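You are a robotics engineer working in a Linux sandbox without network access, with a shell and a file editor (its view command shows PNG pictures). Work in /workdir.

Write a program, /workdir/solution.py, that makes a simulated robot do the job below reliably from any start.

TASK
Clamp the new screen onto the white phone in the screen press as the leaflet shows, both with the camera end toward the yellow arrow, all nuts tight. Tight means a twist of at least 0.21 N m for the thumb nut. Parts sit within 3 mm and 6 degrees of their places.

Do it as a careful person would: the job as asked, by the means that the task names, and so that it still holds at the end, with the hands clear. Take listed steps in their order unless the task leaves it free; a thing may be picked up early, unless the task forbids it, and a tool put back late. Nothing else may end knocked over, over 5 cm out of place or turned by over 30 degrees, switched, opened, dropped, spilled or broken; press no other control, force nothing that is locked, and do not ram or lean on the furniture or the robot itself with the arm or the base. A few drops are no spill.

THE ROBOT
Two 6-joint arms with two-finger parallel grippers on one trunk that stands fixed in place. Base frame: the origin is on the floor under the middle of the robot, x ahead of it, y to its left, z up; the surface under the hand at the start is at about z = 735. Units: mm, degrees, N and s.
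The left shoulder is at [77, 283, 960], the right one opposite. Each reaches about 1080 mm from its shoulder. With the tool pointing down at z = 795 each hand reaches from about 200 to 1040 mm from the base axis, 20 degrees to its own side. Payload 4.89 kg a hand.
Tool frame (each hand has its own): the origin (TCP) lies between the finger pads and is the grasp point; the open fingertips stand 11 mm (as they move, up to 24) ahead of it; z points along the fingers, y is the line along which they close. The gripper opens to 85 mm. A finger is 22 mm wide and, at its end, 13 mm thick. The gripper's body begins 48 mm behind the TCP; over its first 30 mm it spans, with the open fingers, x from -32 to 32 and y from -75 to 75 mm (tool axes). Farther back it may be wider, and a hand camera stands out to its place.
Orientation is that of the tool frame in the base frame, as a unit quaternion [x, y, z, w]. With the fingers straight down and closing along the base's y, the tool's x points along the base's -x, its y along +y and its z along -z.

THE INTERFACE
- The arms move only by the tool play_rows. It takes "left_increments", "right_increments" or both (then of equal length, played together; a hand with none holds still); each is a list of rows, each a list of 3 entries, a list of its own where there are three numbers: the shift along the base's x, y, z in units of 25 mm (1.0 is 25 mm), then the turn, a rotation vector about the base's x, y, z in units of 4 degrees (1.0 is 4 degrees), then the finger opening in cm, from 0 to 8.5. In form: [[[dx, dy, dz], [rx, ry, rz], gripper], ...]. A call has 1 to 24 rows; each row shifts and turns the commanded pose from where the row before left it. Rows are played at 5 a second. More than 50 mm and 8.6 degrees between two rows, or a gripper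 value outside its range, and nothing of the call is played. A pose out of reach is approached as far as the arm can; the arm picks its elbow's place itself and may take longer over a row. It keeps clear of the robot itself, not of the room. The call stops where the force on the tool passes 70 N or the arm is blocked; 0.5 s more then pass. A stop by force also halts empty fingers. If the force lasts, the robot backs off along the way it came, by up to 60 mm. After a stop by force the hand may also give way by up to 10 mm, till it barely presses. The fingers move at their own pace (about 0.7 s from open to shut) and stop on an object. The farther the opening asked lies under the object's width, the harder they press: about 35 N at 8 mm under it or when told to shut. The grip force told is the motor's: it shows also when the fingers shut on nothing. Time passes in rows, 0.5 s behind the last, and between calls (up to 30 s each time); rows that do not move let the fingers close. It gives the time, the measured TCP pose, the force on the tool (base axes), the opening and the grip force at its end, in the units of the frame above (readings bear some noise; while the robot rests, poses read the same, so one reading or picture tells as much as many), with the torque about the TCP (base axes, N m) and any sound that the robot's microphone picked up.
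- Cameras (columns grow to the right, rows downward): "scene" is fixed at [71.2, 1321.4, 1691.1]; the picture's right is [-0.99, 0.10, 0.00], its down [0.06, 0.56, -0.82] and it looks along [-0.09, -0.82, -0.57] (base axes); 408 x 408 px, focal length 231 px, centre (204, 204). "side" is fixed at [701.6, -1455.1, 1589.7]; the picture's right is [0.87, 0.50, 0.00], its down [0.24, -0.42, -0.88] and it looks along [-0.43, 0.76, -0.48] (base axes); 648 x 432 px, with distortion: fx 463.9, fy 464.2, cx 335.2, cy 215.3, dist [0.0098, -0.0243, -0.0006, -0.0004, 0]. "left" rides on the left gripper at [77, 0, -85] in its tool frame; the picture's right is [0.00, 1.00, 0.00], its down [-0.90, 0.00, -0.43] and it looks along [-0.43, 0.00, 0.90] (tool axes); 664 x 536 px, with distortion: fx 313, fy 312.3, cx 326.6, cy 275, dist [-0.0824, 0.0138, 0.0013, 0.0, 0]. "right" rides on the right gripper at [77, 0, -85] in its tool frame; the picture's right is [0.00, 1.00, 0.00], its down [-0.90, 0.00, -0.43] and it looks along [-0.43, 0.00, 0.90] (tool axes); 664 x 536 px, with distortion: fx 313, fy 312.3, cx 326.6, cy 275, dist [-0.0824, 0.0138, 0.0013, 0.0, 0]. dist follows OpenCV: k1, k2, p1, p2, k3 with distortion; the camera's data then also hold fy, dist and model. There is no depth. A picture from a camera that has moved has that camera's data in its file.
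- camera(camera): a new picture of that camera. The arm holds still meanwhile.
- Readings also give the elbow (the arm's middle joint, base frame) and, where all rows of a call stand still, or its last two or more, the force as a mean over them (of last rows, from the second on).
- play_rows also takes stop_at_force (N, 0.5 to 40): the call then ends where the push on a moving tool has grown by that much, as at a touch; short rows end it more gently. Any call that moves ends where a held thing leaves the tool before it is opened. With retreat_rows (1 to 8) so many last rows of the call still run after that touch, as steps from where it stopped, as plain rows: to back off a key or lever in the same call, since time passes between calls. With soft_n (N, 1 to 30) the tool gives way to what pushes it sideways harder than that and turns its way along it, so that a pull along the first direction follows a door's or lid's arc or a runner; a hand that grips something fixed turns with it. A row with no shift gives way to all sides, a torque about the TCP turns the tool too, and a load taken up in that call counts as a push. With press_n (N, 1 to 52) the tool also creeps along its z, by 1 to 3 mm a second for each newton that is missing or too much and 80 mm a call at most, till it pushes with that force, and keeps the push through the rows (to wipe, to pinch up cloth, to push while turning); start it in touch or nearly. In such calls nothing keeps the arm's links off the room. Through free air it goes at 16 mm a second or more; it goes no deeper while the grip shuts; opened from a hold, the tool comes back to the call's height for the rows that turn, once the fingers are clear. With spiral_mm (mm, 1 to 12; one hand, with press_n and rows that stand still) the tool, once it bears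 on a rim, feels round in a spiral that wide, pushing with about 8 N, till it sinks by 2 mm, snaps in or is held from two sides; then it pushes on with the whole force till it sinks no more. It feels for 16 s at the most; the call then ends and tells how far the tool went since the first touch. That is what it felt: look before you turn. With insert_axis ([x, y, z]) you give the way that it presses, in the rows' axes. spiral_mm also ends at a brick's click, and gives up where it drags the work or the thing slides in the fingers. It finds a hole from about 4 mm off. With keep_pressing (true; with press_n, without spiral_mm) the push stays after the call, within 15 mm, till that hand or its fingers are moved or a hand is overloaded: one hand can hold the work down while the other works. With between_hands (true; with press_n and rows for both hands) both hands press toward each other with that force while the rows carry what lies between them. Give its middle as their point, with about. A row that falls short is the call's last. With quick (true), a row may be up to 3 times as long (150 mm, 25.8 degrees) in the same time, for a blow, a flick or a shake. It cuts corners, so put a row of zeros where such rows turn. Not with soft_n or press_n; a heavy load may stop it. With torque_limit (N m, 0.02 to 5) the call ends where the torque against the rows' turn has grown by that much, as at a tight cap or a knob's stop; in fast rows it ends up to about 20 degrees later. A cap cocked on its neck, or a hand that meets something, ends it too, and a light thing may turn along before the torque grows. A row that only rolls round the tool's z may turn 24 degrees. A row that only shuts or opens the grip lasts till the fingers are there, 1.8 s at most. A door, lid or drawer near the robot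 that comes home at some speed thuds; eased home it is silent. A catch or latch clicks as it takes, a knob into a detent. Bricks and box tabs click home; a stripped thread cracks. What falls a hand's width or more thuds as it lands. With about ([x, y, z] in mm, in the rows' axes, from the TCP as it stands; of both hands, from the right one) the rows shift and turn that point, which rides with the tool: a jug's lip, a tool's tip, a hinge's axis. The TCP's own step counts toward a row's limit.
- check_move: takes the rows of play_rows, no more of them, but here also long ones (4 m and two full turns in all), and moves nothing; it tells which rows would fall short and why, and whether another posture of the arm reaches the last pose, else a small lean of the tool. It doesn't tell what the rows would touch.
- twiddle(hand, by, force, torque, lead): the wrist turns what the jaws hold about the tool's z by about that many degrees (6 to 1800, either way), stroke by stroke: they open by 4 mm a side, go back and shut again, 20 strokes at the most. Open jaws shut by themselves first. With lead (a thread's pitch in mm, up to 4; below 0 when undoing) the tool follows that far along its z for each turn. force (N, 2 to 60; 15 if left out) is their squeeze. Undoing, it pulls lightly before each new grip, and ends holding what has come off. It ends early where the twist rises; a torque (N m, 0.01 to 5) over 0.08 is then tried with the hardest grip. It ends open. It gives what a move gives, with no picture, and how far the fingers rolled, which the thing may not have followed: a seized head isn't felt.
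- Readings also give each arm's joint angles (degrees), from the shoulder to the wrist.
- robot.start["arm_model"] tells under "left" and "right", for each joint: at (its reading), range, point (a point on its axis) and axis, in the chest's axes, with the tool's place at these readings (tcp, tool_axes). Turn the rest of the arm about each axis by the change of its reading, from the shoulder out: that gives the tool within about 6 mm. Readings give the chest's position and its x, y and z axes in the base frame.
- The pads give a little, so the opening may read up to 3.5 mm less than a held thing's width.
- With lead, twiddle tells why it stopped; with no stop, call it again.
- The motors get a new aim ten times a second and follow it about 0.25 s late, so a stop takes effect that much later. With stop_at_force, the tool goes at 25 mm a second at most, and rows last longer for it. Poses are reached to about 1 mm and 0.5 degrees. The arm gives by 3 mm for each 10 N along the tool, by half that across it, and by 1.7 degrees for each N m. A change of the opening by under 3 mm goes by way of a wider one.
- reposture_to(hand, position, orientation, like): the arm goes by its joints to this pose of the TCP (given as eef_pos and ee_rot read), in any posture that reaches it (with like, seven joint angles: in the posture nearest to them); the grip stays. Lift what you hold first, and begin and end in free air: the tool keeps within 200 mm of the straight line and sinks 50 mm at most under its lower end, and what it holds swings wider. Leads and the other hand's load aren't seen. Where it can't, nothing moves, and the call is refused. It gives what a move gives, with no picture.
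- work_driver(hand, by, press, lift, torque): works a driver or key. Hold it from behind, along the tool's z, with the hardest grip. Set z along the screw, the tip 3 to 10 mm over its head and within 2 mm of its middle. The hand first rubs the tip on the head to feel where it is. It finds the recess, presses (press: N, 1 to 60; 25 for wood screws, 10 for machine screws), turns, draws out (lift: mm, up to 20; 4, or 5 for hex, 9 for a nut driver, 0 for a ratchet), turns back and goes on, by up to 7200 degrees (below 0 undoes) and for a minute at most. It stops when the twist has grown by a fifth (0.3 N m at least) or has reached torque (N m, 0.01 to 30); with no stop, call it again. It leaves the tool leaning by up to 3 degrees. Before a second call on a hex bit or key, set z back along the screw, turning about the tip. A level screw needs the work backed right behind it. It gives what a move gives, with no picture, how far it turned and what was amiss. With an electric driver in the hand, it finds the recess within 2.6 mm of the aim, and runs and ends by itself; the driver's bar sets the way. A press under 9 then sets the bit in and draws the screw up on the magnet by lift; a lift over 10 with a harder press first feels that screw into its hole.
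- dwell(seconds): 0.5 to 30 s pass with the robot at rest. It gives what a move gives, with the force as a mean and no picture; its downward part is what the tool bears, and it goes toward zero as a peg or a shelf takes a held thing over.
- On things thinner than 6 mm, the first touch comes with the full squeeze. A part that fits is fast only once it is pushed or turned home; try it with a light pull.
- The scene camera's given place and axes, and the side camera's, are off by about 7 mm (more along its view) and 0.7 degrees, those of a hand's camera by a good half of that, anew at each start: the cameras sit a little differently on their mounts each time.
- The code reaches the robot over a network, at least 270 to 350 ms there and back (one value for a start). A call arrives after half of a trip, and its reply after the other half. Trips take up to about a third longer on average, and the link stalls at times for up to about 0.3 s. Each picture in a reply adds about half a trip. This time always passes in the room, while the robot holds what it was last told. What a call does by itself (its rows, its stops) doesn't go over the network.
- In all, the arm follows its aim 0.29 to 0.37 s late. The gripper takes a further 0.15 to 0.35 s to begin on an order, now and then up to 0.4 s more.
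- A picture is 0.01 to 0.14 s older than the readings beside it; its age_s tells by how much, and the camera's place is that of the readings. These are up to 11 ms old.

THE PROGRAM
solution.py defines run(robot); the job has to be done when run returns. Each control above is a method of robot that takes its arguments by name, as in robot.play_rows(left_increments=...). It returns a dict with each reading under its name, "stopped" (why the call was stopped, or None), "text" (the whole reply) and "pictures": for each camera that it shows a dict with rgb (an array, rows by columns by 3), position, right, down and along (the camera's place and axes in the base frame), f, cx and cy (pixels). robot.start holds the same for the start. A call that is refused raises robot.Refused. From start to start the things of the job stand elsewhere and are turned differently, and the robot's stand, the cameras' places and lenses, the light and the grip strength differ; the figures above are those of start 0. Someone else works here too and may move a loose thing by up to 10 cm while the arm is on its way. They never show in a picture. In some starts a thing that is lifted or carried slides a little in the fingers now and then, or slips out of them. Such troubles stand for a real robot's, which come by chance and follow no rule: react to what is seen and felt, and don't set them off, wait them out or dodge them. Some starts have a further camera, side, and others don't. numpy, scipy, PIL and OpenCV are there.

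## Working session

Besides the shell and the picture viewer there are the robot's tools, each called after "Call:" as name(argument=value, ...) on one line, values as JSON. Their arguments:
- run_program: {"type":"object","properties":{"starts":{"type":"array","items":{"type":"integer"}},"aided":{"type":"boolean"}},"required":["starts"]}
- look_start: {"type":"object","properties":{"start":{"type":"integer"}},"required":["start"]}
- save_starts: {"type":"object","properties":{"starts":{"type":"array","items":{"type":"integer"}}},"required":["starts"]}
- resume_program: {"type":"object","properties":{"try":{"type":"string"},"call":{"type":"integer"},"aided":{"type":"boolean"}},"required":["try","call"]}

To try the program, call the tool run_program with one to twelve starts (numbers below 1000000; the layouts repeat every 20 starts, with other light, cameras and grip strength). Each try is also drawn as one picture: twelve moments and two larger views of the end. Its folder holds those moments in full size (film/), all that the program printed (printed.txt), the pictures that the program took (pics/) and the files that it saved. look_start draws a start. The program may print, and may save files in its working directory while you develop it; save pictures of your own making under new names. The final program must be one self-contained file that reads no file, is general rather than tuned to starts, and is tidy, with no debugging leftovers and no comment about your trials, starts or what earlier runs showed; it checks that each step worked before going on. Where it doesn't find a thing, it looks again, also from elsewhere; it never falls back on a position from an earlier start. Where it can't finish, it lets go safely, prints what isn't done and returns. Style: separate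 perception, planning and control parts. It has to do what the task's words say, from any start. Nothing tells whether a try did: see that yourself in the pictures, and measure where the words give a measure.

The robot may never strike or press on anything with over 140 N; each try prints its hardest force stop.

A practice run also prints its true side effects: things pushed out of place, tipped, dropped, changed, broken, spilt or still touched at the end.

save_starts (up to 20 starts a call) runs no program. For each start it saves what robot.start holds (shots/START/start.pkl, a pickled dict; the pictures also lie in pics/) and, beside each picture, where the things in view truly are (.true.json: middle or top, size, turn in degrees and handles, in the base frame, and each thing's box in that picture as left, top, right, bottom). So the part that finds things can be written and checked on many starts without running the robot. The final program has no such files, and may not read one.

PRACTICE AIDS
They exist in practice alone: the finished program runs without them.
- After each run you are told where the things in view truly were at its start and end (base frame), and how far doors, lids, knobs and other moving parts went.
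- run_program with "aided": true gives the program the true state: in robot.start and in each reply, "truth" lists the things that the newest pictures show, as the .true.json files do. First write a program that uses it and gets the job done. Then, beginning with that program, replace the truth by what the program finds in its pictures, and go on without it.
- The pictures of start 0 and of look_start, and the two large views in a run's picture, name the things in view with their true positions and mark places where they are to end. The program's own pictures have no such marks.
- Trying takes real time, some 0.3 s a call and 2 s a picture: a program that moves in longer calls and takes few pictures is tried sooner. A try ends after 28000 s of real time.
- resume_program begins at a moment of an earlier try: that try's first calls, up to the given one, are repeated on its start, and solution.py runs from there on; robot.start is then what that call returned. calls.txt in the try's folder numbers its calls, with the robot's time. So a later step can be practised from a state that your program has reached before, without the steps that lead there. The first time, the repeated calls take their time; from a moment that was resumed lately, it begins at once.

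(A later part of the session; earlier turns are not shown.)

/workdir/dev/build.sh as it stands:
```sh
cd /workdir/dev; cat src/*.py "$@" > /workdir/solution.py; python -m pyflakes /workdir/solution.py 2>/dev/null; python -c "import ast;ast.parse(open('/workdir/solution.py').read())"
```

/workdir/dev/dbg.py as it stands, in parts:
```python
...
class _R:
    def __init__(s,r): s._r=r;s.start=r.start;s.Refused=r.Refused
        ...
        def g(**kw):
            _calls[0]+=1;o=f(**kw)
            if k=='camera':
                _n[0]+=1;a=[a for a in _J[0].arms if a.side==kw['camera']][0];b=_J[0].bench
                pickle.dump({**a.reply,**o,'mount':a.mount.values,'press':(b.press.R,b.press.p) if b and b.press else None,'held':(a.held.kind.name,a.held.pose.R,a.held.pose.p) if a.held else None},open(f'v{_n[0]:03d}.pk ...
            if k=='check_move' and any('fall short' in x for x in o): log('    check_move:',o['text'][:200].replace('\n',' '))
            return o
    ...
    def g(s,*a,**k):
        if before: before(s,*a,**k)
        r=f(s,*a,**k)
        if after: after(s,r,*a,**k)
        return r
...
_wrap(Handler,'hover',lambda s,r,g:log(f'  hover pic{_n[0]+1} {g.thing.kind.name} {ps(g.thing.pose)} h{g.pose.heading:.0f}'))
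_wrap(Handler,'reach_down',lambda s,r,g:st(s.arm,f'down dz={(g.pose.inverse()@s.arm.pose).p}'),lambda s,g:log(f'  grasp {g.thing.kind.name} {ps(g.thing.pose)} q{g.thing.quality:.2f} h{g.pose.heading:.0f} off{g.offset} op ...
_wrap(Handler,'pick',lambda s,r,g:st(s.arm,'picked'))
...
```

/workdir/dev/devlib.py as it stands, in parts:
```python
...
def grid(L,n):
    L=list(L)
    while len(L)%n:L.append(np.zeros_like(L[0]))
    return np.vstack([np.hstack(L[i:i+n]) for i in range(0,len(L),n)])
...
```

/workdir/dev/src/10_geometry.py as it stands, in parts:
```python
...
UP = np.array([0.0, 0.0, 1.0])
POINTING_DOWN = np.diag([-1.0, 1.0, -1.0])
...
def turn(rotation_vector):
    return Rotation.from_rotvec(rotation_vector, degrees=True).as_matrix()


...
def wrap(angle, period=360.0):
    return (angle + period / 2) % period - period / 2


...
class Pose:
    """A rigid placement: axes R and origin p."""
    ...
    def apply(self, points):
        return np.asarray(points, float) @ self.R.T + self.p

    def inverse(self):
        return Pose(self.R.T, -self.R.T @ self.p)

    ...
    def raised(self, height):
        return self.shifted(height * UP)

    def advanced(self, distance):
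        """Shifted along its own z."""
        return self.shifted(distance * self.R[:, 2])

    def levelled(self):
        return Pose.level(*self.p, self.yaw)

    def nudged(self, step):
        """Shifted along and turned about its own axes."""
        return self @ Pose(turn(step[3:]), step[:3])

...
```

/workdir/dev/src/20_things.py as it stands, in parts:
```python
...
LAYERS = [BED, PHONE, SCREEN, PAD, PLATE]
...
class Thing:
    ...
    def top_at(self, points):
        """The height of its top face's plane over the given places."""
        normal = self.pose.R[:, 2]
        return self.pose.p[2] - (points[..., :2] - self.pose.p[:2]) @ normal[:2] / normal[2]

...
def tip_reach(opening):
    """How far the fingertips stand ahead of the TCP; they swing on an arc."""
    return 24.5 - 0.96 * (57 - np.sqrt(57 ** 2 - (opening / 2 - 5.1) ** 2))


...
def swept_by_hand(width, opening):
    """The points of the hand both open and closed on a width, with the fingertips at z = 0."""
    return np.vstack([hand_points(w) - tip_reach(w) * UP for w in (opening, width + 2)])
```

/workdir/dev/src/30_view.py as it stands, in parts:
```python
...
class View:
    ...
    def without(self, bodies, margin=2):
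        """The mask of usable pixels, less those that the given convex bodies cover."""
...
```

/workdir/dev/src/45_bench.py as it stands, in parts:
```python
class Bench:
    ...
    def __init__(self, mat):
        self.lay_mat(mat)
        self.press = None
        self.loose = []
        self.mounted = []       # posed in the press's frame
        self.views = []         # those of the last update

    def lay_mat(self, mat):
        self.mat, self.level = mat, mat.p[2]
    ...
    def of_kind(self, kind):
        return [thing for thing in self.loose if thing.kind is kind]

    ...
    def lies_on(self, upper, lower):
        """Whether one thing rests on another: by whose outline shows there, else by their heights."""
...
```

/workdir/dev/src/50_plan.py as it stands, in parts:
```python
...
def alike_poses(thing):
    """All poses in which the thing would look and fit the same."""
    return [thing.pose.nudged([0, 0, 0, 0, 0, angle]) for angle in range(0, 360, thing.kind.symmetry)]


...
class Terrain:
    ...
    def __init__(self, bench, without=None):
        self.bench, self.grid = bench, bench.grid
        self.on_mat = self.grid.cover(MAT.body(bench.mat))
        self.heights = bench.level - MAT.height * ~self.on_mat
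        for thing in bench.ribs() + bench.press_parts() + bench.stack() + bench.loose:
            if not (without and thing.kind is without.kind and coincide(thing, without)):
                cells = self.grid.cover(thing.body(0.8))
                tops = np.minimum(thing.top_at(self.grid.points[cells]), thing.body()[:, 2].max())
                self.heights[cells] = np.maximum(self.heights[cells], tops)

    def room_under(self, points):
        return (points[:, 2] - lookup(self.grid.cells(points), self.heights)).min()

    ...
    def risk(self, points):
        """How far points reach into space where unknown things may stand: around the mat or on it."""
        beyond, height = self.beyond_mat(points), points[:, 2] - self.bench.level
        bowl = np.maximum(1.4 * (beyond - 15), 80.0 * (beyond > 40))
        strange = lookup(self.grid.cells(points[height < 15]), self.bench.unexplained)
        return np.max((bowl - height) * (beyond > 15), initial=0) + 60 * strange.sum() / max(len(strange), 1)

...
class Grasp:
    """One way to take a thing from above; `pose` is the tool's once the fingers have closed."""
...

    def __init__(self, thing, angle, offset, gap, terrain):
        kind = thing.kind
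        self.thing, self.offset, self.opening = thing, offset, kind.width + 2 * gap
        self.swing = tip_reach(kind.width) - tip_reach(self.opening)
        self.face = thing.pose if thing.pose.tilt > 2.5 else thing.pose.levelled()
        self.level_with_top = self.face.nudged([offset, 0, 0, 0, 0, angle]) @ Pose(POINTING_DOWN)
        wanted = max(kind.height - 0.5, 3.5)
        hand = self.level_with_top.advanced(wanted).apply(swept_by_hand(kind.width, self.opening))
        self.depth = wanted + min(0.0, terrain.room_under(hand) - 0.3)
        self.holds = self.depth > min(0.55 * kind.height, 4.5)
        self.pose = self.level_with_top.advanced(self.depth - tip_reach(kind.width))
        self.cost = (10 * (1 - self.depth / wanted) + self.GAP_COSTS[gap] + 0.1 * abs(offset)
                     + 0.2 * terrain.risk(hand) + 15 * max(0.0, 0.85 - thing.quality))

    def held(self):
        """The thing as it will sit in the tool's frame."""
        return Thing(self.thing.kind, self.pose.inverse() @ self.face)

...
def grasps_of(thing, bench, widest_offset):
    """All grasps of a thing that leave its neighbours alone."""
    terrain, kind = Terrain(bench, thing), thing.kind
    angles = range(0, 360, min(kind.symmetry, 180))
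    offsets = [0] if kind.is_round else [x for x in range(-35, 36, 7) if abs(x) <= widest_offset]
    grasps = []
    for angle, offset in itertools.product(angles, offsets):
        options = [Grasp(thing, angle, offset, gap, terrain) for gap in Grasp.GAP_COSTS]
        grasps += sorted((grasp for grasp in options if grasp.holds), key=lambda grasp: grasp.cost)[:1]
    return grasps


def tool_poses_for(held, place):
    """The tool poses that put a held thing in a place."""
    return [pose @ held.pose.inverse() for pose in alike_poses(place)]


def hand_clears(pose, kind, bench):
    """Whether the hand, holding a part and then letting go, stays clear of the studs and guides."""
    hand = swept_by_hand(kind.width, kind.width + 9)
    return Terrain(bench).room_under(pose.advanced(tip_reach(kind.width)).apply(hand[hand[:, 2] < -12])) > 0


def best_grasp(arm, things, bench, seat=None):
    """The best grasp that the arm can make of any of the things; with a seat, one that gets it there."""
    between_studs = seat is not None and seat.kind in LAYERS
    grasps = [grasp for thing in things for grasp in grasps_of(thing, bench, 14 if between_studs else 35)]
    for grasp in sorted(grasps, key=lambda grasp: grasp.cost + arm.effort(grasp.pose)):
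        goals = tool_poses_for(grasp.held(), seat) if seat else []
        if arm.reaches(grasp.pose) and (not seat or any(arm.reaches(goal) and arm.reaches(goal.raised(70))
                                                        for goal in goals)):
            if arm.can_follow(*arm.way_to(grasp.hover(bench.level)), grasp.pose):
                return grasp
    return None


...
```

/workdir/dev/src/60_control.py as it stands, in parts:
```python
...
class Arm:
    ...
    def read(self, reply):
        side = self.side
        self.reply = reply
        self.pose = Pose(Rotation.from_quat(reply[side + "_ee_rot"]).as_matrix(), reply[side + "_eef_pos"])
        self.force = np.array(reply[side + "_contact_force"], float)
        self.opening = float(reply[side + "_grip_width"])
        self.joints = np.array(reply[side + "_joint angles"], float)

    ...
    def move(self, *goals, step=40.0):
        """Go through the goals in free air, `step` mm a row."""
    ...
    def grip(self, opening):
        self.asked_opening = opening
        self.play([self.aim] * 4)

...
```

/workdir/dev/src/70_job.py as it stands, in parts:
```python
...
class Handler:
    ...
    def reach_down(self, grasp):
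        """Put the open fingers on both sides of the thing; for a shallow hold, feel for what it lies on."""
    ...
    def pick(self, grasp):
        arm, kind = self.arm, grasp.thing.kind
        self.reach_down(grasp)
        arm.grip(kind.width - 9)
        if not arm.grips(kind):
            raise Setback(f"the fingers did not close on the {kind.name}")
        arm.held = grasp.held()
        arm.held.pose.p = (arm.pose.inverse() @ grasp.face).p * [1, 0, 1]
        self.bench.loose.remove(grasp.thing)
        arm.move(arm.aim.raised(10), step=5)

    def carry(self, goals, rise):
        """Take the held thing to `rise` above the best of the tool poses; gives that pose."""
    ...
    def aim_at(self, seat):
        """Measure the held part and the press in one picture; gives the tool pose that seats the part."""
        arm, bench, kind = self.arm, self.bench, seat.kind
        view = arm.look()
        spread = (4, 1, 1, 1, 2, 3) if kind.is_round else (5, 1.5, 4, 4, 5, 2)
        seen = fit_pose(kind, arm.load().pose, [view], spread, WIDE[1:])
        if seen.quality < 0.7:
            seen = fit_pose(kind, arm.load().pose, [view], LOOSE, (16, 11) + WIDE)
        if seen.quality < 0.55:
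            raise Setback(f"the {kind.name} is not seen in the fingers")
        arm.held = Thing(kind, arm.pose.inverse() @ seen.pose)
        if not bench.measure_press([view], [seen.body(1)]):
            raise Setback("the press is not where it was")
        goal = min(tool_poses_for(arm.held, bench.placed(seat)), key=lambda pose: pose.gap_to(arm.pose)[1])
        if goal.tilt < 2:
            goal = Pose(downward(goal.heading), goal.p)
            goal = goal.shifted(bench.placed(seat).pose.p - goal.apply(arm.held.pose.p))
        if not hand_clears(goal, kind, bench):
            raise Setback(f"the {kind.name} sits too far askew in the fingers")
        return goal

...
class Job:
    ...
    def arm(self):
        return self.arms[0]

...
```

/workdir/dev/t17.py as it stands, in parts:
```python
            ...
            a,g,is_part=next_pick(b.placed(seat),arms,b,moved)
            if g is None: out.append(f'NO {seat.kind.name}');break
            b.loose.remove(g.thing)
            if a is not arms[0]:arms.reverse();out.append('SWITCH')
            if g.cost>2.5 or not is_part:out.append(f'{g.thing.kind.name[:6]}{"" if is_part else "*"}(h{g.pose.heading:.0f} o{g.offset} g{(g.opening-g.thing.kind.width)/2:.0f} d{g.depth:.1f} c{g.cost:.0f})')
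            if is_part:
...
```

View /tmp/a.png

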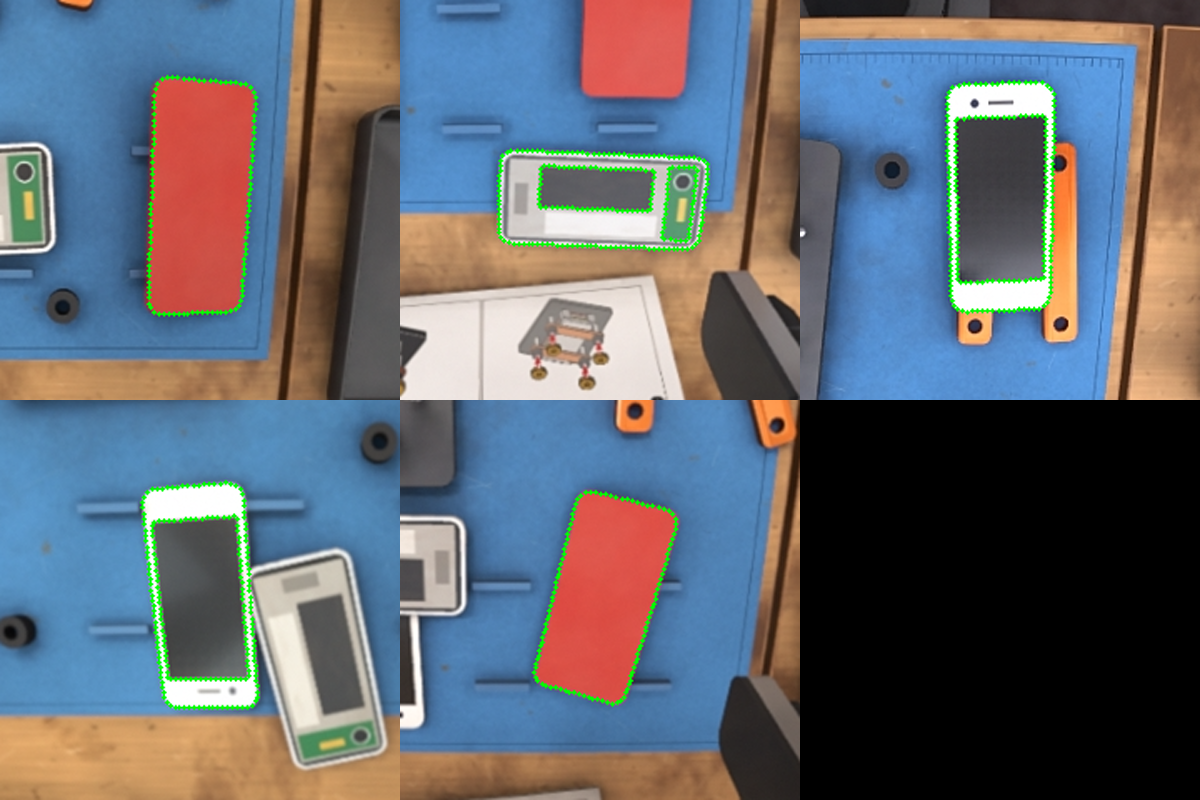

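```bash
cd /workdir/dev && python - <<'E'
s=open('src/50_plan.py').read()
s=s.replace('''                self.heights[cells] = np.maximum(self.heights[cells], tops)
''','''                if without and thing in bench.loose and bench.lies_on(without, thing):
                    tops = np.clip(without.top_at(self.grid.points[cells]) - without.kind.height, tops - 2, tops)
                self.heights[cells] = np.maximum(self.heights[cells], tops)
''')
a=s.index('    def __init__(self, thing, angle, offset, gap, terrain):');b=s.index('    def held(self):')
s=s[:a]+'''    def __init__(self, thing, terrain, angle, offset, roll, gap):
        """The tool is turned by `angle`, shifted along the thing by `offset` and rolled against it by `roll`."""
        kind = thing.kind
        self.thing, self.opening = thing, kind.width + 2 * gap
        self.swing = tip_reach(kind.width) - tip_reach(self.opening)
        self.face = thing.pose if thing.pose.tilt > 2.5 else thing.pose.levelled()
        middle = self.face.nudged([offset, 0, -kind.height / 2, roll, 0, 0])
        lower_edge = kind.height / 2 - kind.width / 2 * np.sin(np.radians(abs(roll)))
        self.level_with_top = middle.nudged([0, 0, lower_edge, 0, 0, angle]) @ Pose(POINTING_DOWN)
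        wanted = max(kind.height - 0.5, 3.5)
        hand = self.level_with_top.advanced(wanted).apply(swept_by_hand(kind.width, self.opening))
        self.depth = wanted + min(0.0, terrain.room_under(hand) - 0.3)
        self.holds = self.depth > min(0.5 * kind.height, 4.5)
        self.pose = self.level_with_top.advanced(self.depth - tip_reach(kind.width))
        failures = sum(np.linalg.norm(self.pose.p - tried.p) < 7 and abs(wrap(self.pose.yaw - tried.yaw, 180)) < 20
                       for tried in terrain.bench.failed_grasps)
        self.cost = (10 * (1 - min(self.depth, kind.height) / kind.height) + self.GAP_COSTS[gap] + 0.1 * abs(offset)
                     + 0.3 * abs(roll) + 0.2 * terrain.risk(hand) + 15 * max(0.0, 0.85 - thing.quality) + 4 * failures)

'''+s[b:]
a=s.index('    offsets = [0] if kind.is_round');b=s.index('        grasps += sorted(')
s=s[:a]+'''    offsets = [0] if kind.is_round else [x for x in range(-36, 37, 4) if abs(x) <= widest_offset]
    slant = np.degrees(np.arcsin(thing.pose.R[2, 1]))
    rolls = [0.0] + (np.clip([-slant / 2, -slant], -15, 15).tolist() if kind in LAYERS and abs(slant) > 2.5 else [])
    grasps = []
    for angle, offset in itertools.product(angles, offsets):
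        options = [Grasp(thing, terrain, angle, offset, roll, gap) for roll in rolls for gap in Grasp.GAP_COSTS]
'''+s[b:]
s=s.replace("14 if between_studs else 35","16 if between_studs else 36")
a=s.index('def tool_poses_for');b=s.index('def hand_clears')
s=s[:a]+'''def laid_flat(held):
    """A held thing's pose in the tool frame once it is let go and its sideways slant has fallen flat."""
    normal = held.pose.R[:, 2]
    roll = np.arctan2(normal[1], -normal[2])
    middle = held.pose.advanced(-held.kind.height / 2).p + held.kind.width / 2 * abs(np.sin(roll)) * UP
    return Pose(turn([-np.degrees(roll), 0, 0]) @ held.pose.R, middle).advanced(held.kind.height / 2)


def tool_poses_for(held, place):
    """The tool poses that put a held thing in a place."""
    return [pose @ laid_flat(held).inverse() for pose in alike_poses(place)]


'''+s[b:]
open('src/50_plan.py','w').write(s)
s=open('src/45_bench.py').read()
s=s.replace('''        self.views = []         # those of the last update
''','''        self.views = []         # those of the last update
        self.failed_grasps = []
''')
open('src/45_bench.py','w').write(s)
s=open('src/70_job.py').read()
s=s.replace("goal.apply(arm.held.pose.p))","goal.apply(laid_flat(arm.held).p))")
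s=s.replace('''        self.reach_down(grasp)
        arm.grip(kind.width - 9)''','''        self.bench.failed_grasps.append(grasp.pose)
        self.reach_down(grasp)
        arm.grip(kind.width - 9)''')
s=s.replace('''        arm.move(arm.aim.raised(10), step=5)
''','''        arm.move(arm.aim.raised(10), step=5)
        self.bench.failed_grasps.pop()
''')
open('src/70_job.py','w').write(s)
s=open('dbg.py').read()
s=s.replace("off{g.offset}","held{g.held().pose.p} tilt{g.pose.tilt:.0f}")
open('dbg.py','w').write(s)
s=open('t17.py').read()
s=s.replace("o{g.offset}","o{g.held().pose.p[0]:.0f} r{g.held().pose.tilt:.0f}").replace("{g.offset}","{g.held().pose.p[0]:.0f}").replace("g.cost>2.5","g.cost>5").replace("out.append(f'NO {seat.kind.name}')","out.append(f'NO {seat.kind.name}'*bool(b.of_kind(seat.kind)))")
s=s.replace("                if not hand_clears","                if goal.tilt>1.5:out.append(f'TILT {goal.tilt}')\n                if not hand_clears")
open('t17.py','w').write(s)
E
(python t17.py 0 9 > /tmp/o1 2>&1 & python t17.py 9 17 > /tmp/o2 2>&1; wait; cat /tmp/o1 /tmp/o2)
```

```text
40 left 7s yellow*(h-14 o0 r0 g6 d4.1 c2) thumb (h-66 o0 r0 g6 d6.7 c5)
41 right 5s red be(h-13 o0 r0 g6 d4.5 c8) yellow*(h7 o20 r0 g6 d4.3 c5) cross (h1 o0 r0 g6 d7.5 c6) thumb (h-74 o0 r0 g6 d11.4 c8)
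42 right 5s phone*(h88 o-20 r0 g4 d5.5 c17) yellow*(h68 o0 r0 g6 d4.5 c1) 
43 right 6s pressu(h94 o4 r3 g6 d9.5 c9)
44 right 5s 
45 right 6s yellow*(h3 o32 r0 g6 d4.5 c4) pressu(h106 o0 r0 g6 d9.5 c16)
46 left 4s screen(h30 o0 r0 g6 d3.5 c5) pressu(h81 o0 r0 g6 d9.5 c7)   buffer(h45 o0 r0 g6 d4.7 c7) SWITCH
47 left 5s yellow*(h-127 o12 r0 g6 d4.5 c3)
48 left 5s yellow*(h-103 o4 r0 g6 d4.5 c1)
49 left 6s yellow*(h-45 o0 r0 g6 d3.9 c2) cross (h-4 o0 r0 g6 d7.5 c6)
50 right 5s yellow*(h14 o0 r0 g6 d4.5 c6) pressu(h-63 o0 r0 g6 d9.5 c6) 
52 left 7s yellow*(h28 o0 r0 g6 d3.9 c2) 
54 right 5s pressu(h-86 o0 r0 g6 d9.5 c8)  
56 right 5s 
57 left 6s yellow*(h59 o0 r0 g6 d4.5 c1) cross (h29 o-4 r0 g6 d7.5 c6) SWITCH
58 left 6s red be(h-1 o0 r0 g6 d4.5 c8) phone(h12 o-16 r0 g6 d3.5 c6) screen(h2 o-4 r8 g6 d1.4 c6) yellow(h-105 o-16 r0 g6 d4.5 c18) buffer(h-15 o0 r0 g6 d11.5 c5)
59 right 5s red be(h-12 o-16 r6 g6 d2.5 c8) phone(h89 o4 r0 g6 d3.7 c9) yellow*(h91 o0 r0 g6 d4.5 c1) cross (h21 o0 r0 g6 d7.5 c6)
```

```bash
cd /workdir/dev && bash build.sh dbg.py
```

```text
(no output)
```

Call:
run_program(starts=[60,62,64,78])

```text
start 60: the program crashed; ended at 16 s after 8 calls; force stops 0; side effects: none; picture: runs/010_start60/film.png
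truly, at the start (base frame, mm): screen press base middle [433.0, 14.0, 774.0], turned -82.0 degrees; red rubber bed middle [598.0, 200.0, 746.0], turned 90.0 degrees; white phone body middle [599.0, 58.0, 748.0], turned 2.0 degrees; new screen middle [605.0, 0.0, 745.0], turned -90.0 degrees; yellow rubber pad middle [618.0, -63.0, 747.0], turned -104.0 degrees; pressure plate middle [623.0, -183.0, 749.0], turned 106.0 degrees; cross bar middle [435.0, 211.0, 741.0], turned -99.0 degrees; cross bar middle [443.0, 143.0, 741.0], turned -102.0 degrees; rubber buffer middle [310.0, -113.0, 743.0], turned 109.0 degrees; rubber buffer middle [657.0, 125.0, 743.0], turned -123.0 degrees; rubber buffer middle [522.0, -102.0, 743.0], turned -63.0 degrees; rubber buffer middle [448.0, -183.0, 743.0], turned -50.0 degrees; thumb nut middle [326.0, 138.0, 744.0], turned -88.0 degrees; thumb nut middle [371.0, -108.0, 744.0], turned -73.0 degrees; thumb nut middle [427.0, -128.0, 744.0], turned -59.0 degrees; thumb nut middle [352.0, -172.0, 744.0], turned -12.0 degrees
truly, at the end (base frame, mm): screen press base middle [433.0, 14.0, 774.0], turned -82.0 degrees; red rubber bed middle [598.0, 200.0, 746.0], turned 90.0 degrees; white phone body middle [599.0, 58.0, 748.0], turned 2.0 degrees; new screen middle [605.0, 0.0, 745.0], turned -90.0 degrees; yellow rubber pad middle [618.0, -63.0, 747.0], turned -104.0 degrees; pressure plate middle [623.0, -183.0, 749.0], turned 106.0 degrees; cross bar middle [435.0, 211.0, 741.0], turned -99.0 degrees; cross bar middle [443.0, 143.0, 741.0], turned -102.0 degrees; rubber buffer middle [310.0, -113.0, 743.0], turned 109.0 degrees; rubber buffer middle [657.0, 125.0, 743.0], turned -123.0 degrees; rubber buffer middle [522.0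, -102.0, 743.0], turned -63.0 degrees; rubber buffer middle [448.0, -183.0, 743.0], turned -50.0 degrees; thumb nut middle [326.0, 138.0, 744.0], turned -88.0 degrees; thumb nut middle [371.0, -108.0, 744.0], turned -73.0 degrees; thumb nut middle [427.0, -128.0, 744.0], turned -59.0 degrees; thumb nut middle [352.0, -172.0, 744.0], turned -12.0 degrees
Stopped: the right arm fell short of its goal ['red bed', 'phone', 'screen', 'yellow pad', 'pressure plate', 'cross bar', 'cross bar', 'buffer', 'buffer', 'buffer', 'buffer', 'thumb nut', 'thumb nut', 'thumb nut', 'thumb nut']
Traceback (most recent call last):
  File "solution.py", line 1706, in run
    try:_run(_R(robot))
        ~~~~^^^^^^^^^^^
  File "solution.py", line 1652, in run
    job.finish()
    ~~~~~~~~~~^^
  File "solution.py", line 1643, in finish
    self.park(self.arm)
    ~~~~~~~~~^^^^^^^^^^
  File "solution.py", line 1545, in park
    arm.move(self.gateway().at_height(max(arm.aim.p[2], self.bench.level + HOVER_HEIGHT + 30)), self.gateway())
    ~~~~~~~~^^^^^^^^^^^^^^^^^^^^^^^^^^^^^^^^^^^^^^^^^^^^^^^^^^^^^^^^^^^^^^^^^^^^^^^^^^^^^^^^^^^^^^^^^^^^^^^^^^^
  File "solution.py", line 1259, in move
    raise Setback(f"the {self.side} arm fell short of its goal")
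<run_path>.Setback: the right arm fell short of its goal

start 62: the program ran to its end; ended at 1731 s after 704 calls; force stops 0; side effects: none; picture: runs/010_start62/film.png
truly, at the start (base frame, mm): screen press base middle [316.0, -23.0, 774.0], turned -88.0 degrees; red rubber bed middle [458.0, 182.0, 747.0], turned 89.0 degrees; white phone body middle [583.0, 167.0, 740.0], turned -2.0 degrees; new screen middle [506.0, 12.0, 745.0], turned -93.0 degrees; yellow rubber pad middle [469.0, -71.0, 747.0], turned 158.0 degrees; pressure plate middle [466.0, -205.0, 748.0], turned -88.0 degrees; cross bar middle [415.0, 225.0, 741.0], turned 177.0 degrees; cross bar middle [294.0, 194.0, 741.0], turned 81.0 degrees; rubber buffer middle [294.0, 122.0, 743.0], turned -117.0 degrees; rubber buffer middle [274.0, 77.0, 743.0], turned -141.0 degrees; rubber buffer middle [340.0, -201.0, 743.0], turned -159.0 degrees; rubber buffer middle [359.0, 129.0, 743.0], turned -150.0 degrees; thumb nut middle [283.0, -150.0, 744.0], turned -135.0 degrees; thumb nut middle [558.0, -72.0, 744.0], turned -131.0 degrees; thumb nut middle [225.0, -143.0, 744.0], turned -32.0 degrees; thumb nut middle [285.0, -204.0, 744.0], turned -138.0 degrees
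truly, at the end (base frame, mm): screen press base middle [316.0, -23.0, 774.0], turned -88.0 degrees; red rubber bed middle [316.0, -23.0, 753.0], turned 92.0 degrees; white phone body middle [316.0, -23.0, 758.0], turned -88.0 degrees; new screen middle [316.0, -23.0, 762.0], turned -88.0 degrees; yellow rubber pad middle [316.0, -23.0, 765.0], turned 92.0 degrees; pressure plate middle [316.0, -23.0, 773.0], turned -88.0 degrees; cross bar middle [351.0, -22.0, 786.0], turned -179.0 degrees; cross bar middle [280.0, -24.0, 783.0], turned -179.0 degrees; rubber buffer middle [278.0, 21.0, 796.0], turned -115.0 degrees; rubber buffer middle [350.0, 25.0, 790.0], turned -146.0 degrees; rubber buffer middle [354.0, -68.0, 803.0], turned 13.0 degrees; rubber buffer middle [281.0, -71.0, 791.0], turned -145.0 degrees; thumb nut middle [282.0, -70.0, 804.0], turned 80.0 degrees; thumb nut middle [278.0, 22.0, 810.0], turned 104.0 degrees; thumb nut middle [350.0, 24.0, 804.0], turned 93.0 degrees; thumb nut middle [353.0, -66.0, 816.0], turned 33.0 degrees
red bed: the red bed is not seen in its place
phone: the phone sits too far askew in the fingers
pressure plate: the right arm fell short of its goal
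pressure plate: the right arm fell short of its goal
pressure plate: the right arm fell short of its goal
pressure plate: the right arm fell short of its goal
thumb nut: the thumb nut is not seen in its place
thumb nut: the thumb nut is not seen in its place
thumb nut: the thumb nut is not seen in its place
thumb nut: the thumb nut is not seen in its place
thumb nut: the thumb nut is not seen in its place
thumb nut: the thumb nut is not seen in its place
thumb nut: the thumb nut is not seen in its place
thumb nut: the thumb nut is not seen in its place
thumb nut: the thumb nut is not seen in its place
Stopped: the thumb nut failed 7 times []

start 64: the program ran to its end; ended at 1300 s after 750 calls; force stops 0; side effects: pr buffer0 is still touched; picture: runs/010_start64/film.png
truly, at the start (base frame, mm): screen press base middle [395.0, -38.0, 774.0], turned -97.0 degrees; red rubber bed middle [555.0, 130.0, 747.0], turned -90.0 degrees; white phone body middle [586.0, 34.0, 747.0], turned -63.0 degrees; new screen middle [349.0, 125.0, 746.0], turned 92.0 degrees; yellow rubber pad middle [602.0, -252.0, 744.0], turned -33.0 degrees; pressure plate middle [399.0, -259.0, 742.0], turned 99.0 degrees; cross bar middle [374.0, 161.0, 741.0], turned -85.0 degrees; cross bar middle [375.0, 113.0, 741.0], turned -90.0 degrees; rubber buffer middle [562.0, 187.0, 743.0], turned 136.0 degrees; rubber buffer middle [432.0, -174.0, 743.0], turned -69.0 degrees; rubber buffer middle [333.0, 64.0, 743.0], turned 12.0 degrees; thumb nut middle [535.0, -94.0, 744.0], turned -98.0 degrees; thumb nut middle [511.0, -284.0, 744.0], turned 98.0 degrees; thumb nut middle [365.0, -182.0, 744.0], turned 21.0 degrees; thumb nut middle [259.0, -48.0, 743.0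], turned 148.0 degrees; address label middle [423.0, -385.0, 810.0], turned -90.0 degrees
truly, at the end (base frame, mm): screen press base middle [395.0, -38.0, 774.0], turned -97.0 degrees; red rubber bed middle [395.0, -38.0, 753.0], turned -97.0 degrees; white phone body middle [395.0, -38.0, 759.0], turned -97.0 degrees; new screen middle [395.0, -39.0, 763.0], turned -97.0 degrees; yellow rubber pad middle [395.0, -38.0, 766.0], turned -98.0 degrees; pressure plate middle [395.0, -38.0, 774.0], turned 83.0 degrees; cross bar middle [360.0, -34.0, 783.0], turned -8.0 degrees; cross bar middle [430.0, -43.0, 783.0], turned -8.0 degrees; rubber buffer middle [450.0, -561.0, 1063.0], turned 150.0 degrees; rubber buffer middle [353.0, -79.0, 793.0], turned -52.0 degrees; rubber buffer middle [306.0, -254.0, 743.0], turned 77.0 degrees; rubber buffer middle [436.0, 2.0, 793.0], turned 5.0 degrees; thumb nut middle [535.0, -94.0, 744.0], turned -98.0 degrees; thumb nut middle [511.0, -284.0, 744.0], turned 98.0 degrees; thumb nut middle [365.0, -182.0, 744.0], turned 21.0 degrees; thumb nut middle [259.0, -48.0, 743.0], turned 148.0 degrees
screen: the fingers did not close on the screen
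pressure plate: the fingers did not get down beside the pressure plate
pressure plate: the right arm fell short of its goal
pressure plate: the right arm fell short of its goal
pressure plate: the right arm fell short of its goal
pressure plate: the right arm fell short of its goal
pressure plate: the right arm fell short of its goal
buffer: the buffer is not seen in its place
buffer: the buffer does not go into its place
buffer: the buffer does not go into its place
buffer: the buffer does not go into its place
buffer: the buffer does not go into its place
buffer: the buffer does not go into its place
buffer: the buffer does not go into its place
Stopped: the buffer failed 7 times ['buffer', 'buffer', 'buffer', 'thumb nut', 'thumb nut', 'thumb nut', 'thumb nut']

start 78: the program crashed; ended at 949 s after 415 calls; force stops 0; side effects: none; picture: runs/010_start78/film.png
truly, at the start (base frame, mm): screen press base middle [325.0, 58.0, 774.0], turned 92.0 degrees; red rubber bed middle [493.0, 270.0, 745.0], turned -91.0 degrees; white phone body middle [560.0, 166.0, 745.0], turned -78.0 degrees; new screen middle [523.0, 99.0, 742.0], turned -88.0 degrees; yellow rubber pad middle [582.0, -128.0, 739.0], turned -15.0 degrees; pressure plate middle [354.0, -105.0, 742.0], turned -105.0 degrees; cross bar middle [394.0, 261.0, 741.0], turned -92.0 degrees; cross bar middle [331.0, 212.0, 741.0], turned -90.0 degrees; rubber buffer middle [276.0, 165.0, 743.0], turned -60.0 degrees; rubber buffer middle [538.0, -12.0, 743.0], turned -171.0 degrees; rubber buffer middle [590.0, 274.0, 743.0], turned -171.0 degrees; rubber buffer middle [440.0, 197.0, 743.0], turned -66.0 degrees; thumb nut middle [250.0, -62.0, 744.0], turned -132.0 degrees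; thumb nut middle [344.0, -182.0, 744.0], turned 101.0 degrees; thumb nut middle [224.0, -202.0, 744.0], turned 134.0 degrees; thumb nut middle [471.0, -178.0, 744.0], turned -164.0 degrees
truly, at the end (base frame, mm): screen press base middle [384.0, 63.0, 778.0], turned 128.0 degrees; red rubber bed middle [385.0, 64.0, 757.0], turned -52.0 degrees; white phone body middle [384.0, 63.0, 763.0], turned 128.0 degrees; new screen middle [385.0, 63.0, 767.0], turned 128.0 degrees; yellow rubber pad middle [384.0, 63.0, 770.0], turned 127.0 degrees; pressure plate middle [384.0, 63.0, 777.0], turned -53.0 degrees; cross bar middle [412.0, 84.0, 788.0], turned -142.0 degrees; cross bar middle [355.0, 41.0, 789.0], turned -142.0 degrees; rubber buffer middle [383.0, 5.0, 794.0], turned -42.0 degrees; rubber buffer middle [327.0, 78.0, 804.0], turned -107.0 degrees; rubber buffer middle [440.0, 48.0, 798.0], turned -179.0 degrees; rubber buffer middle [383.0, 121.0, 797.0], turned -45.0 degrees; thumb nut middle [382.0, 5.0, 808.0], turned 137.0 degrees; thumb nut middle [335.0, -141.0, 744.0], turned 95.0 degrees; thumb nut middle [224.0, -202.0, 744.0], turned 134.0 degrees; thumb nut middle [471.0, -178.0, 744.0], turned -164.0 degrees
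thumb nut: the thumb nut is not seen in its place
thumb nut: the left arm fell short of its goal
thumb nut: the thumb nut slipped out of the fingers
thumb nut: the left arm fell short of its goal
thumb nut: the thumb nut slipped out of the fingers
thumb nut: the thumb nut slipped out of the fingers
thumb nut: the left arm fell short of its goal
Stopped: the thumb nut failed 7 times ['thumb nut', 'thumb nut', 'thumb nut', 'thumb nut']
Traceback (most recent call last):
  File "solution.py", line 1706, in run
    try:_run(_R(robot))
        ~~~~^^^^^^^^^^^
  File "solution.py", line 1652, in run
    job.finish()
    ~~~~~~~~~~^^
  File "solution.py", line 1643, in finish
    self.park(self.arm)
    ~~~~~~~~~^^^^^^^^^^
  File "solution.py", line 1545, in park
    arm.move(self.gateway().at_height(max(arm.aim.p[2], self.bench.level + HOVER_HEIGHT + 30)), self.gateway())
    ~~~~~~~~^^^^^^^^^^^^^^^^^^^^^^^^^^^^^^^^^^^^^^^^^^^^^^^^^^^^^^^^^^^^^^^^^^^^^^^^^^^^^^^^^^^^^^^^^^^^^^^^^^^
  File "solution.py", line 1249, in move
    if not self.play(poses + poses[-1:]):
           ~~~~~~~~~^^^^^^^^^^^^^^^^^^^^
  File "solution.py", line 1240, in play
    raise Setback(f"the {kind.name} slipped out of the fingers")
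<run_path>.Setback: the thumb nut slipped out of the fingers
```

```bash
cd /workdir/runs; head -5 010_start60/log.txt | cut -c1-250; cat 010_start60/calls.txt | cut -c1-260; sed -n 1,75p 010_start62/log.txt | cut -c1-230
```

```text
!! SETBACK #5 pic0 q[] the right arm fell short of its goal
!! SETBACK #8 pic0 q[] the right arm fell short of its goal
Traceback (most recent call last):
  File "solution.py", line 1706, in run
    try:_run(_R(robot))
1 3.1 s play_rows
2 3.4 s check_move
3 6.3 s play_rows
4 7.9 s play_rows
5 9.5 s play_rows
6 12.2 s play_rows
7 13.8 s play_rows
8 15.4 s play_rows
  survey right pic7 press (316.9,-22.8,751.0) y1.8 t0.0 mount [ 0.22 -1.35 -2.81 -0.15  0.01  0.06] unexpl 465
      phone (583.3,166.9,743.2) y87.5 t0.5 q1.00; thumb  (283.1,-149.5,751.0) y-8.5 t0.7 q1.00; thumb  (285.1,-204.6,751.0) y-11.3 t1.1 q1.00; thumb  (558.5,-72.1,751.0) y-4.9 t0.1 q1.00; yellow (469.9,-70.6,749.6) y68.4 t1.2 q1.0
== fit_part red bed #22 t=35.5
  hover pic8 red bed (458.6,182.2,749.2) y179.2 t1.1 h-1
  grasp red bed (458.3,182.0,749.2) y179.1 t1.1 q0.99 h-1 held[ 0.    0.   14.96] tilt0 open70 depth4.5 cost1.0
  [down dz=[ 0.12 -0.05 -0.06]] #30 t=55.1 (458.2,182.0,764.2) y179.1 t0.1 F[ 0.9 -0.4  0.4] w=70.5 g=0.0  
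  [picked] #32 t=59.8 (458.2,181.8,774.4) y179.1 t0.3 F[ 0.3 -0.5 -1. ] w=58.0 g=44.2  
  aim pic9 held [-0.44  0.05 15.3 ] d[-0.32 -0.05 -0.18][ 0.14 -0.9   0.07] q[0.96, 0.92] dpress [0.26 0.04 0.  ]
  aim pic10 held [-0.46  0.15 15.4 ] d[-0.02 -0.1  -0.1 ][0.21 0.19 0.06] q[0.93, 0.78] dpress [-0.31  0.02  0.  ]
  [pushed [-0.02  0.17 -0.25]] #42 t=76.5 (316.4,-22.7,771.3) y-178.3 t0.7 F[ 0.5 -0.4  4.3] w=58.0 g=44.3  
!! SETBACK #46 pic11 q[0.93, 0.78, 0.93, 0.94] the red bed is not seen in its place
  [TAKE STOCK] #46 t=82.2 (315.2,-20.7,861.3) y-178.2 t0.2 F[-0.2  0.1 -0.6] w=66.7 g=0.1  
  survey right pic18 press (316.8,-23.0,751.0) y1.8 t0.0 mount [ 0.22 -1.35 -2.81 -0.15  0.01  0.06] unexpl 0
      phone (583.2,166.6,743.3) y87.5 t0.5 q1.00; cross  (294.7,193.5,745.0) y170.9 t0.3 q1.00; thumb  (558.3,-72.2,751.0) y-4.9 t0.1 q1.00; thumb  (283.1,-149.3,751.0) y-8.6 t0.7 q1.00; thumb  (285.3,-204.1,751.0) y-11.4 t1.1 q0.
== fit_part phone #69 t=117.2
  hover pic19 phone (583.2,166.6,743.3) y87.5 t0.5 h87
  grasp phone (583.1,166.9,743.2) y87.5 t0.5 q1.00 h87 held[-16.     0.    13.96] tilt0 open66 depth5.5 cost16.8
  [down dz=[ 1.68  0.78 -1.31]] #76 t=132.4 (581.5,149.3,758.5) y-92.4 t0.1 F[0.  0.1 0.1] w=66.7 g=0.0  
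  [picked] #78 t=136.2 (581.8,149.7,768.7) y-92.4 t0.3 F[ 0.5 -0.3 -0.9] w=58.3 g=37.3  
!! SETBACK #81 pic20 q[0.99, 0.96, 0.9, 0.78] the phone sits too far askew in the fingers
  [TAKE STOCK] #81 t=141.0 (298.1,-24.9,840.2) y-178.6 t0.3 F[-0.4 -0.4 -0.8] w=58.3 g=37.5  
  survey right pic27 press (316.9,-22.8,751.0) y1.8 t0.0 mount [ 0.22 -1.35 -2.81 -0.15  0.01  0.06] unexpl 11
      cross  (294.7,193.6,745.0) y170.9 t0.3 q1.00; thumb  (285.3,-204.0,751.0) y-11.4 t1.1 q1.00; thumb  (225.1,-143.0,751.0) y-12.7 t1.1 q1.00; yellow (469.7,-70.7,749.6) y68.4 t1.2 q0.99; thumb  (283.1,-149.3,751.0) y-8.5 t0.7 
  [  touch4 left 3.1] #107 t=186.7 (407.9,101.2,759.0) y-135.0 t0.2 F[-0.4 -0.3  1.2] w=58.3 g=37.6 stopped in row 11 (right hand): the force on the tool change 
  set aside (420.4,113.8,743.1) y44.8 t0.2
  hover pic29 phone (420.5,113.5,743.1) y44.8 t0.2 h45
  grasp phone (420.4,113.3,743.1) y44.8 t0.2 q0.95 h45 held[ 0.    0.   13.96] tilt0 open70 depth5.5 cost0.8
  [down dz=[ 0.62 -0.02  1.68]] #118 t=202.9 (420.0,112.9,755.4) y-135.1 t0.1 F[ 0.3 -1.  -0.5] w=69.8 g=0.0  
  [picked] #120 t=207.2 (420.4,112.7,766.1) y-135.1 t0.1 F[-0.4 -0.1 -0.4] w=58.1 g=44.6  
  aim pic30 held [-0.61  0.15 13.66] d[ 0.2   0.15 -0.18][ 0.1  -0.21 -0.06] q[0.85, 0.91] dpress [-0.    0.01  0.  ]
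  aim pic31 held [-0.22  0.13 13.55] d[-0.39 -0.01  0.1 ][-0.1  -0.2  -0.04] q[0.78, 0.81] dpress [0.11 0.13 0.  ]
  [pushed [-0.06 -0.47 -0.23]] #130 t=223.3 (316.7,-23.3,775.3) y-178.2 t0.0 F[-1.8 -2.   9.3] w=58.1 g=44.7  
  seat pic32 q0.94 (0.1,-0.4,-0.1) y-0.1 t0.4
== fit_part screen #134 t=229.4
  hover pic33 yellow pad (469.9,-70.5,749.6) y68.5 t1.2 h69
  grasp yellow pad (469.5,-70.7,749.6) y68.4 t1.2 q0.99 h68 held[ 0.    0.   14.96] tilt0 open70 depth4.5 cost1.0
  [down dz=[ 0.56 -0.28  0.76]] #142 t=242.8 (469.6,-71.3,763.8) y-111.2 t0.3 F[ 0.3  0.4 -0.2] w=70.0 g=0.1  
  [picked] #144 t=247.2 (470.1,-70.7,774.6) y-111.2 t0.2 F[0.7 0.3 0.3] w=58.1 g=44.8  
  [  touch4 left 3.9] #147 t=254.2 (418.3,114.7,757.3) y-134.7 t0.2 F[ 0.8  0.8 -0.2] w=58.1 g=44.0 stopped in row 11 (right hand): the force on the tool change 
  set aside (418.6,115.0,742.9) y45.3 t0.2
  hover pic35 screen (505.9,11.8,746.0) y-3.1 t0.2 h-3
  grasp screen (506.3,11.3,746.0) y-3.1 t0.2 q1.00 h-3 held[ 0.    0.   15.96] tilt0 open70 depth3.5 cost0.0
  [down dz=[ 1.04 -0.95  0.72]] #161 t=276.0 (505.2,10.4,761.2) y176.8 t0.3 F[-0.3 -0.4 -0.3] w=70.0 g=0.1  
  [picked] #163 t=280.4 (505.4,10.7,771.6) y176.8 t0.3 F[0.5 0.9 0.1] w=58.0 g=44.2  
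  aim pic36 held [-0.73  0.07 15.49] d[-0.21  0.07  0.14][-1.43 -0.37  0.07] q[0.99, 0.91] dpress [-0.19 -0.04  0.  ]
  aim pic37 held [-0.72  0.1  15.47] d[-0.02  0.02  0.02][ 0.02 -0.01  0.04] q[0.99, 0.79] dpress [-0.18  0.03  0.  ]
  [pushed [ 0.16 -0.09  0.25]] #170 t=291.6 (316.2,-22.9,780.4) y-178.1 t0.1 F[-1.2 -2.5  6.3] w=58.0 g=44.7  
  seat pic38 q1.00 (-0.1,0.1,0.3) y0.1 t0.1
== fit_part yellow pad #174 t=297.2
  hover pic39 yellow pad (420.0,114.2,742.8) y44.6 t0.2 h45
  grasp yellow pad (419.3,115.0,742.8) y44.5 t0.2 q1.00 h45 held[ 0.    0.   14.96] tilt0 open70 depth4.5 cost1.0
  [down dz=[-0.31  0.19  0.62]] #181 t=308.4 (419.4,115.3,757.1) y-135.3 t0.1 F[0.4 0.  0. ] w=71.0 g=0.0  
  [picked] #183 t=312.2 (419.2,115.5,766.6) y-135.3 t0.2 F[ 0.5 -0.2 -0.3] w=57.7 g=36.9  
  aim pic40 held [ 0.57  0.1  15.37] d[-0.25  0.1  -0.93][-0.04 -0.43 -0.17] q[0.99, 0.88] dpress [-0.06 -0.19  0.  ]
  aim pic41 held [ 0.02  0.09 15.49] d[ 0.55 -0.01 -0.12][ 0.06  0.24 -0.01] q[0.95, 0.87] dpress [-0.15 -0.11  0.  ]
  [  touch10 left 9.1] #190 t=322.7 (317.2,-22.5,791.1) y-178.2 t0.2 F[-0.5  0.8  0.3] w=57.7 g=36.2 stopped in row 7 (right hand): the force on the tool changed 
  [  touch10 left 8.1] #191 t=324.3 (317.2,-22.6,790.1) y-178.2 t0.3 F[-1.  -0.4 -0.6] w=57.7 g=35.9 stopped in row 4 (right hand): the force on the tool changed 
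  [pushed [ 0.36  0.19 -0.47]] #192 t=326.3 (317.3,-22.8,784.0) y-178.1 t0.3 F[-1.6 -1.3  4.5] w=57.7 g=36.4  
  seat pic42 q1.00 (0.3,0.1,-0.3) y-0.0 t0.1
== fit_part pressure plate #196 t=332.0
  hover pic43 pressure plate (466.6,-206.0,751.7) y1.8 t11.5 h2
  grasp pressure plate (466.8,-205.9,751.7) y1.7 t11.5 q1.00 h2 held[-12.    -0.99   5.03] tilt0 open70 depth8.8 cost5.9
!! SETBACK #204 pic43 q[0.94, 1.0, 1.0, 0.98] the right arm fell short of its goal
  [TAKE STOCK] #204 t=344.4 (455.4,-202.5,776.4) y-178.2 t2.2 F[ 0.1  9.4 14. ] w=71.9 g=4.3  
!! SETBACK #207 pic43 q[0.94, 1.0, 1.0, 0.98] the right arm fell short of its goal
  [TAKE STOCK] #207 t=349.2 (454.8,-205.2,783.0) y-177.9 t0.3 F[1.2 3.9 1.8] w=69.5 g=0.1  
  survey right pic50 press (316.7,-22.9,751.0) y1.8 t0.0 mount [ 0.22 -1.35 -2.81 -0.15  0.01  0.06] unexpl 0
      thumb  (558.3,-72.1,751.0) y-5.0 t0.1 q1.00; thumb  (283.0,-149.3,751.0) y-8.6 t0.7 q1.00; thumb  (285.2,-204.0,751.0) y-11.5 t1.0 q1.00; cross  (294.6,193.5,745.0) y170.9 t0.3 q1.00; pressu (466.5,-206.2,751.6) y1.8 t11.5 q
  hover pic51 pressure plate (466.5,-206.2,751.6) y1.8 t11.5 h2
  grasp pressure plate (466.5,-205.9,751.7) y1.6 t11.5 q1.00 h2 held[ 0.   -0.5   8.93] tilt6 open66 depth7.7 cost6.7
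!! SETBACK #237 pic51 q[0.99, 0.99, 1.0, 0.98] the right arm fell short of its goal
  [TAKE STOCK] #237 t=398.7 (468.2,-204.5,785.9) y-178.8 t2.9 F[-1.8 11.9 20.3] w=68.0 g=4.0  
!! SETBACK #240 pic51 q[0.99, 0.99, 1.0, 0.98] the right arm fell short of its goal
  [TAKE STOCK] #240 t=403.6 (467.1,-207.8,791.9) y-178.4 t5.2 F[1.6 0.4 4.7] w=66.3 g=2.5  
  survey right pic58 press (316.8,-22.9,751.0) y1.8 t0.0 mount [ 0.22 -1.35 -2.81 -0.15  0.01  0.06] unexpl 0
```

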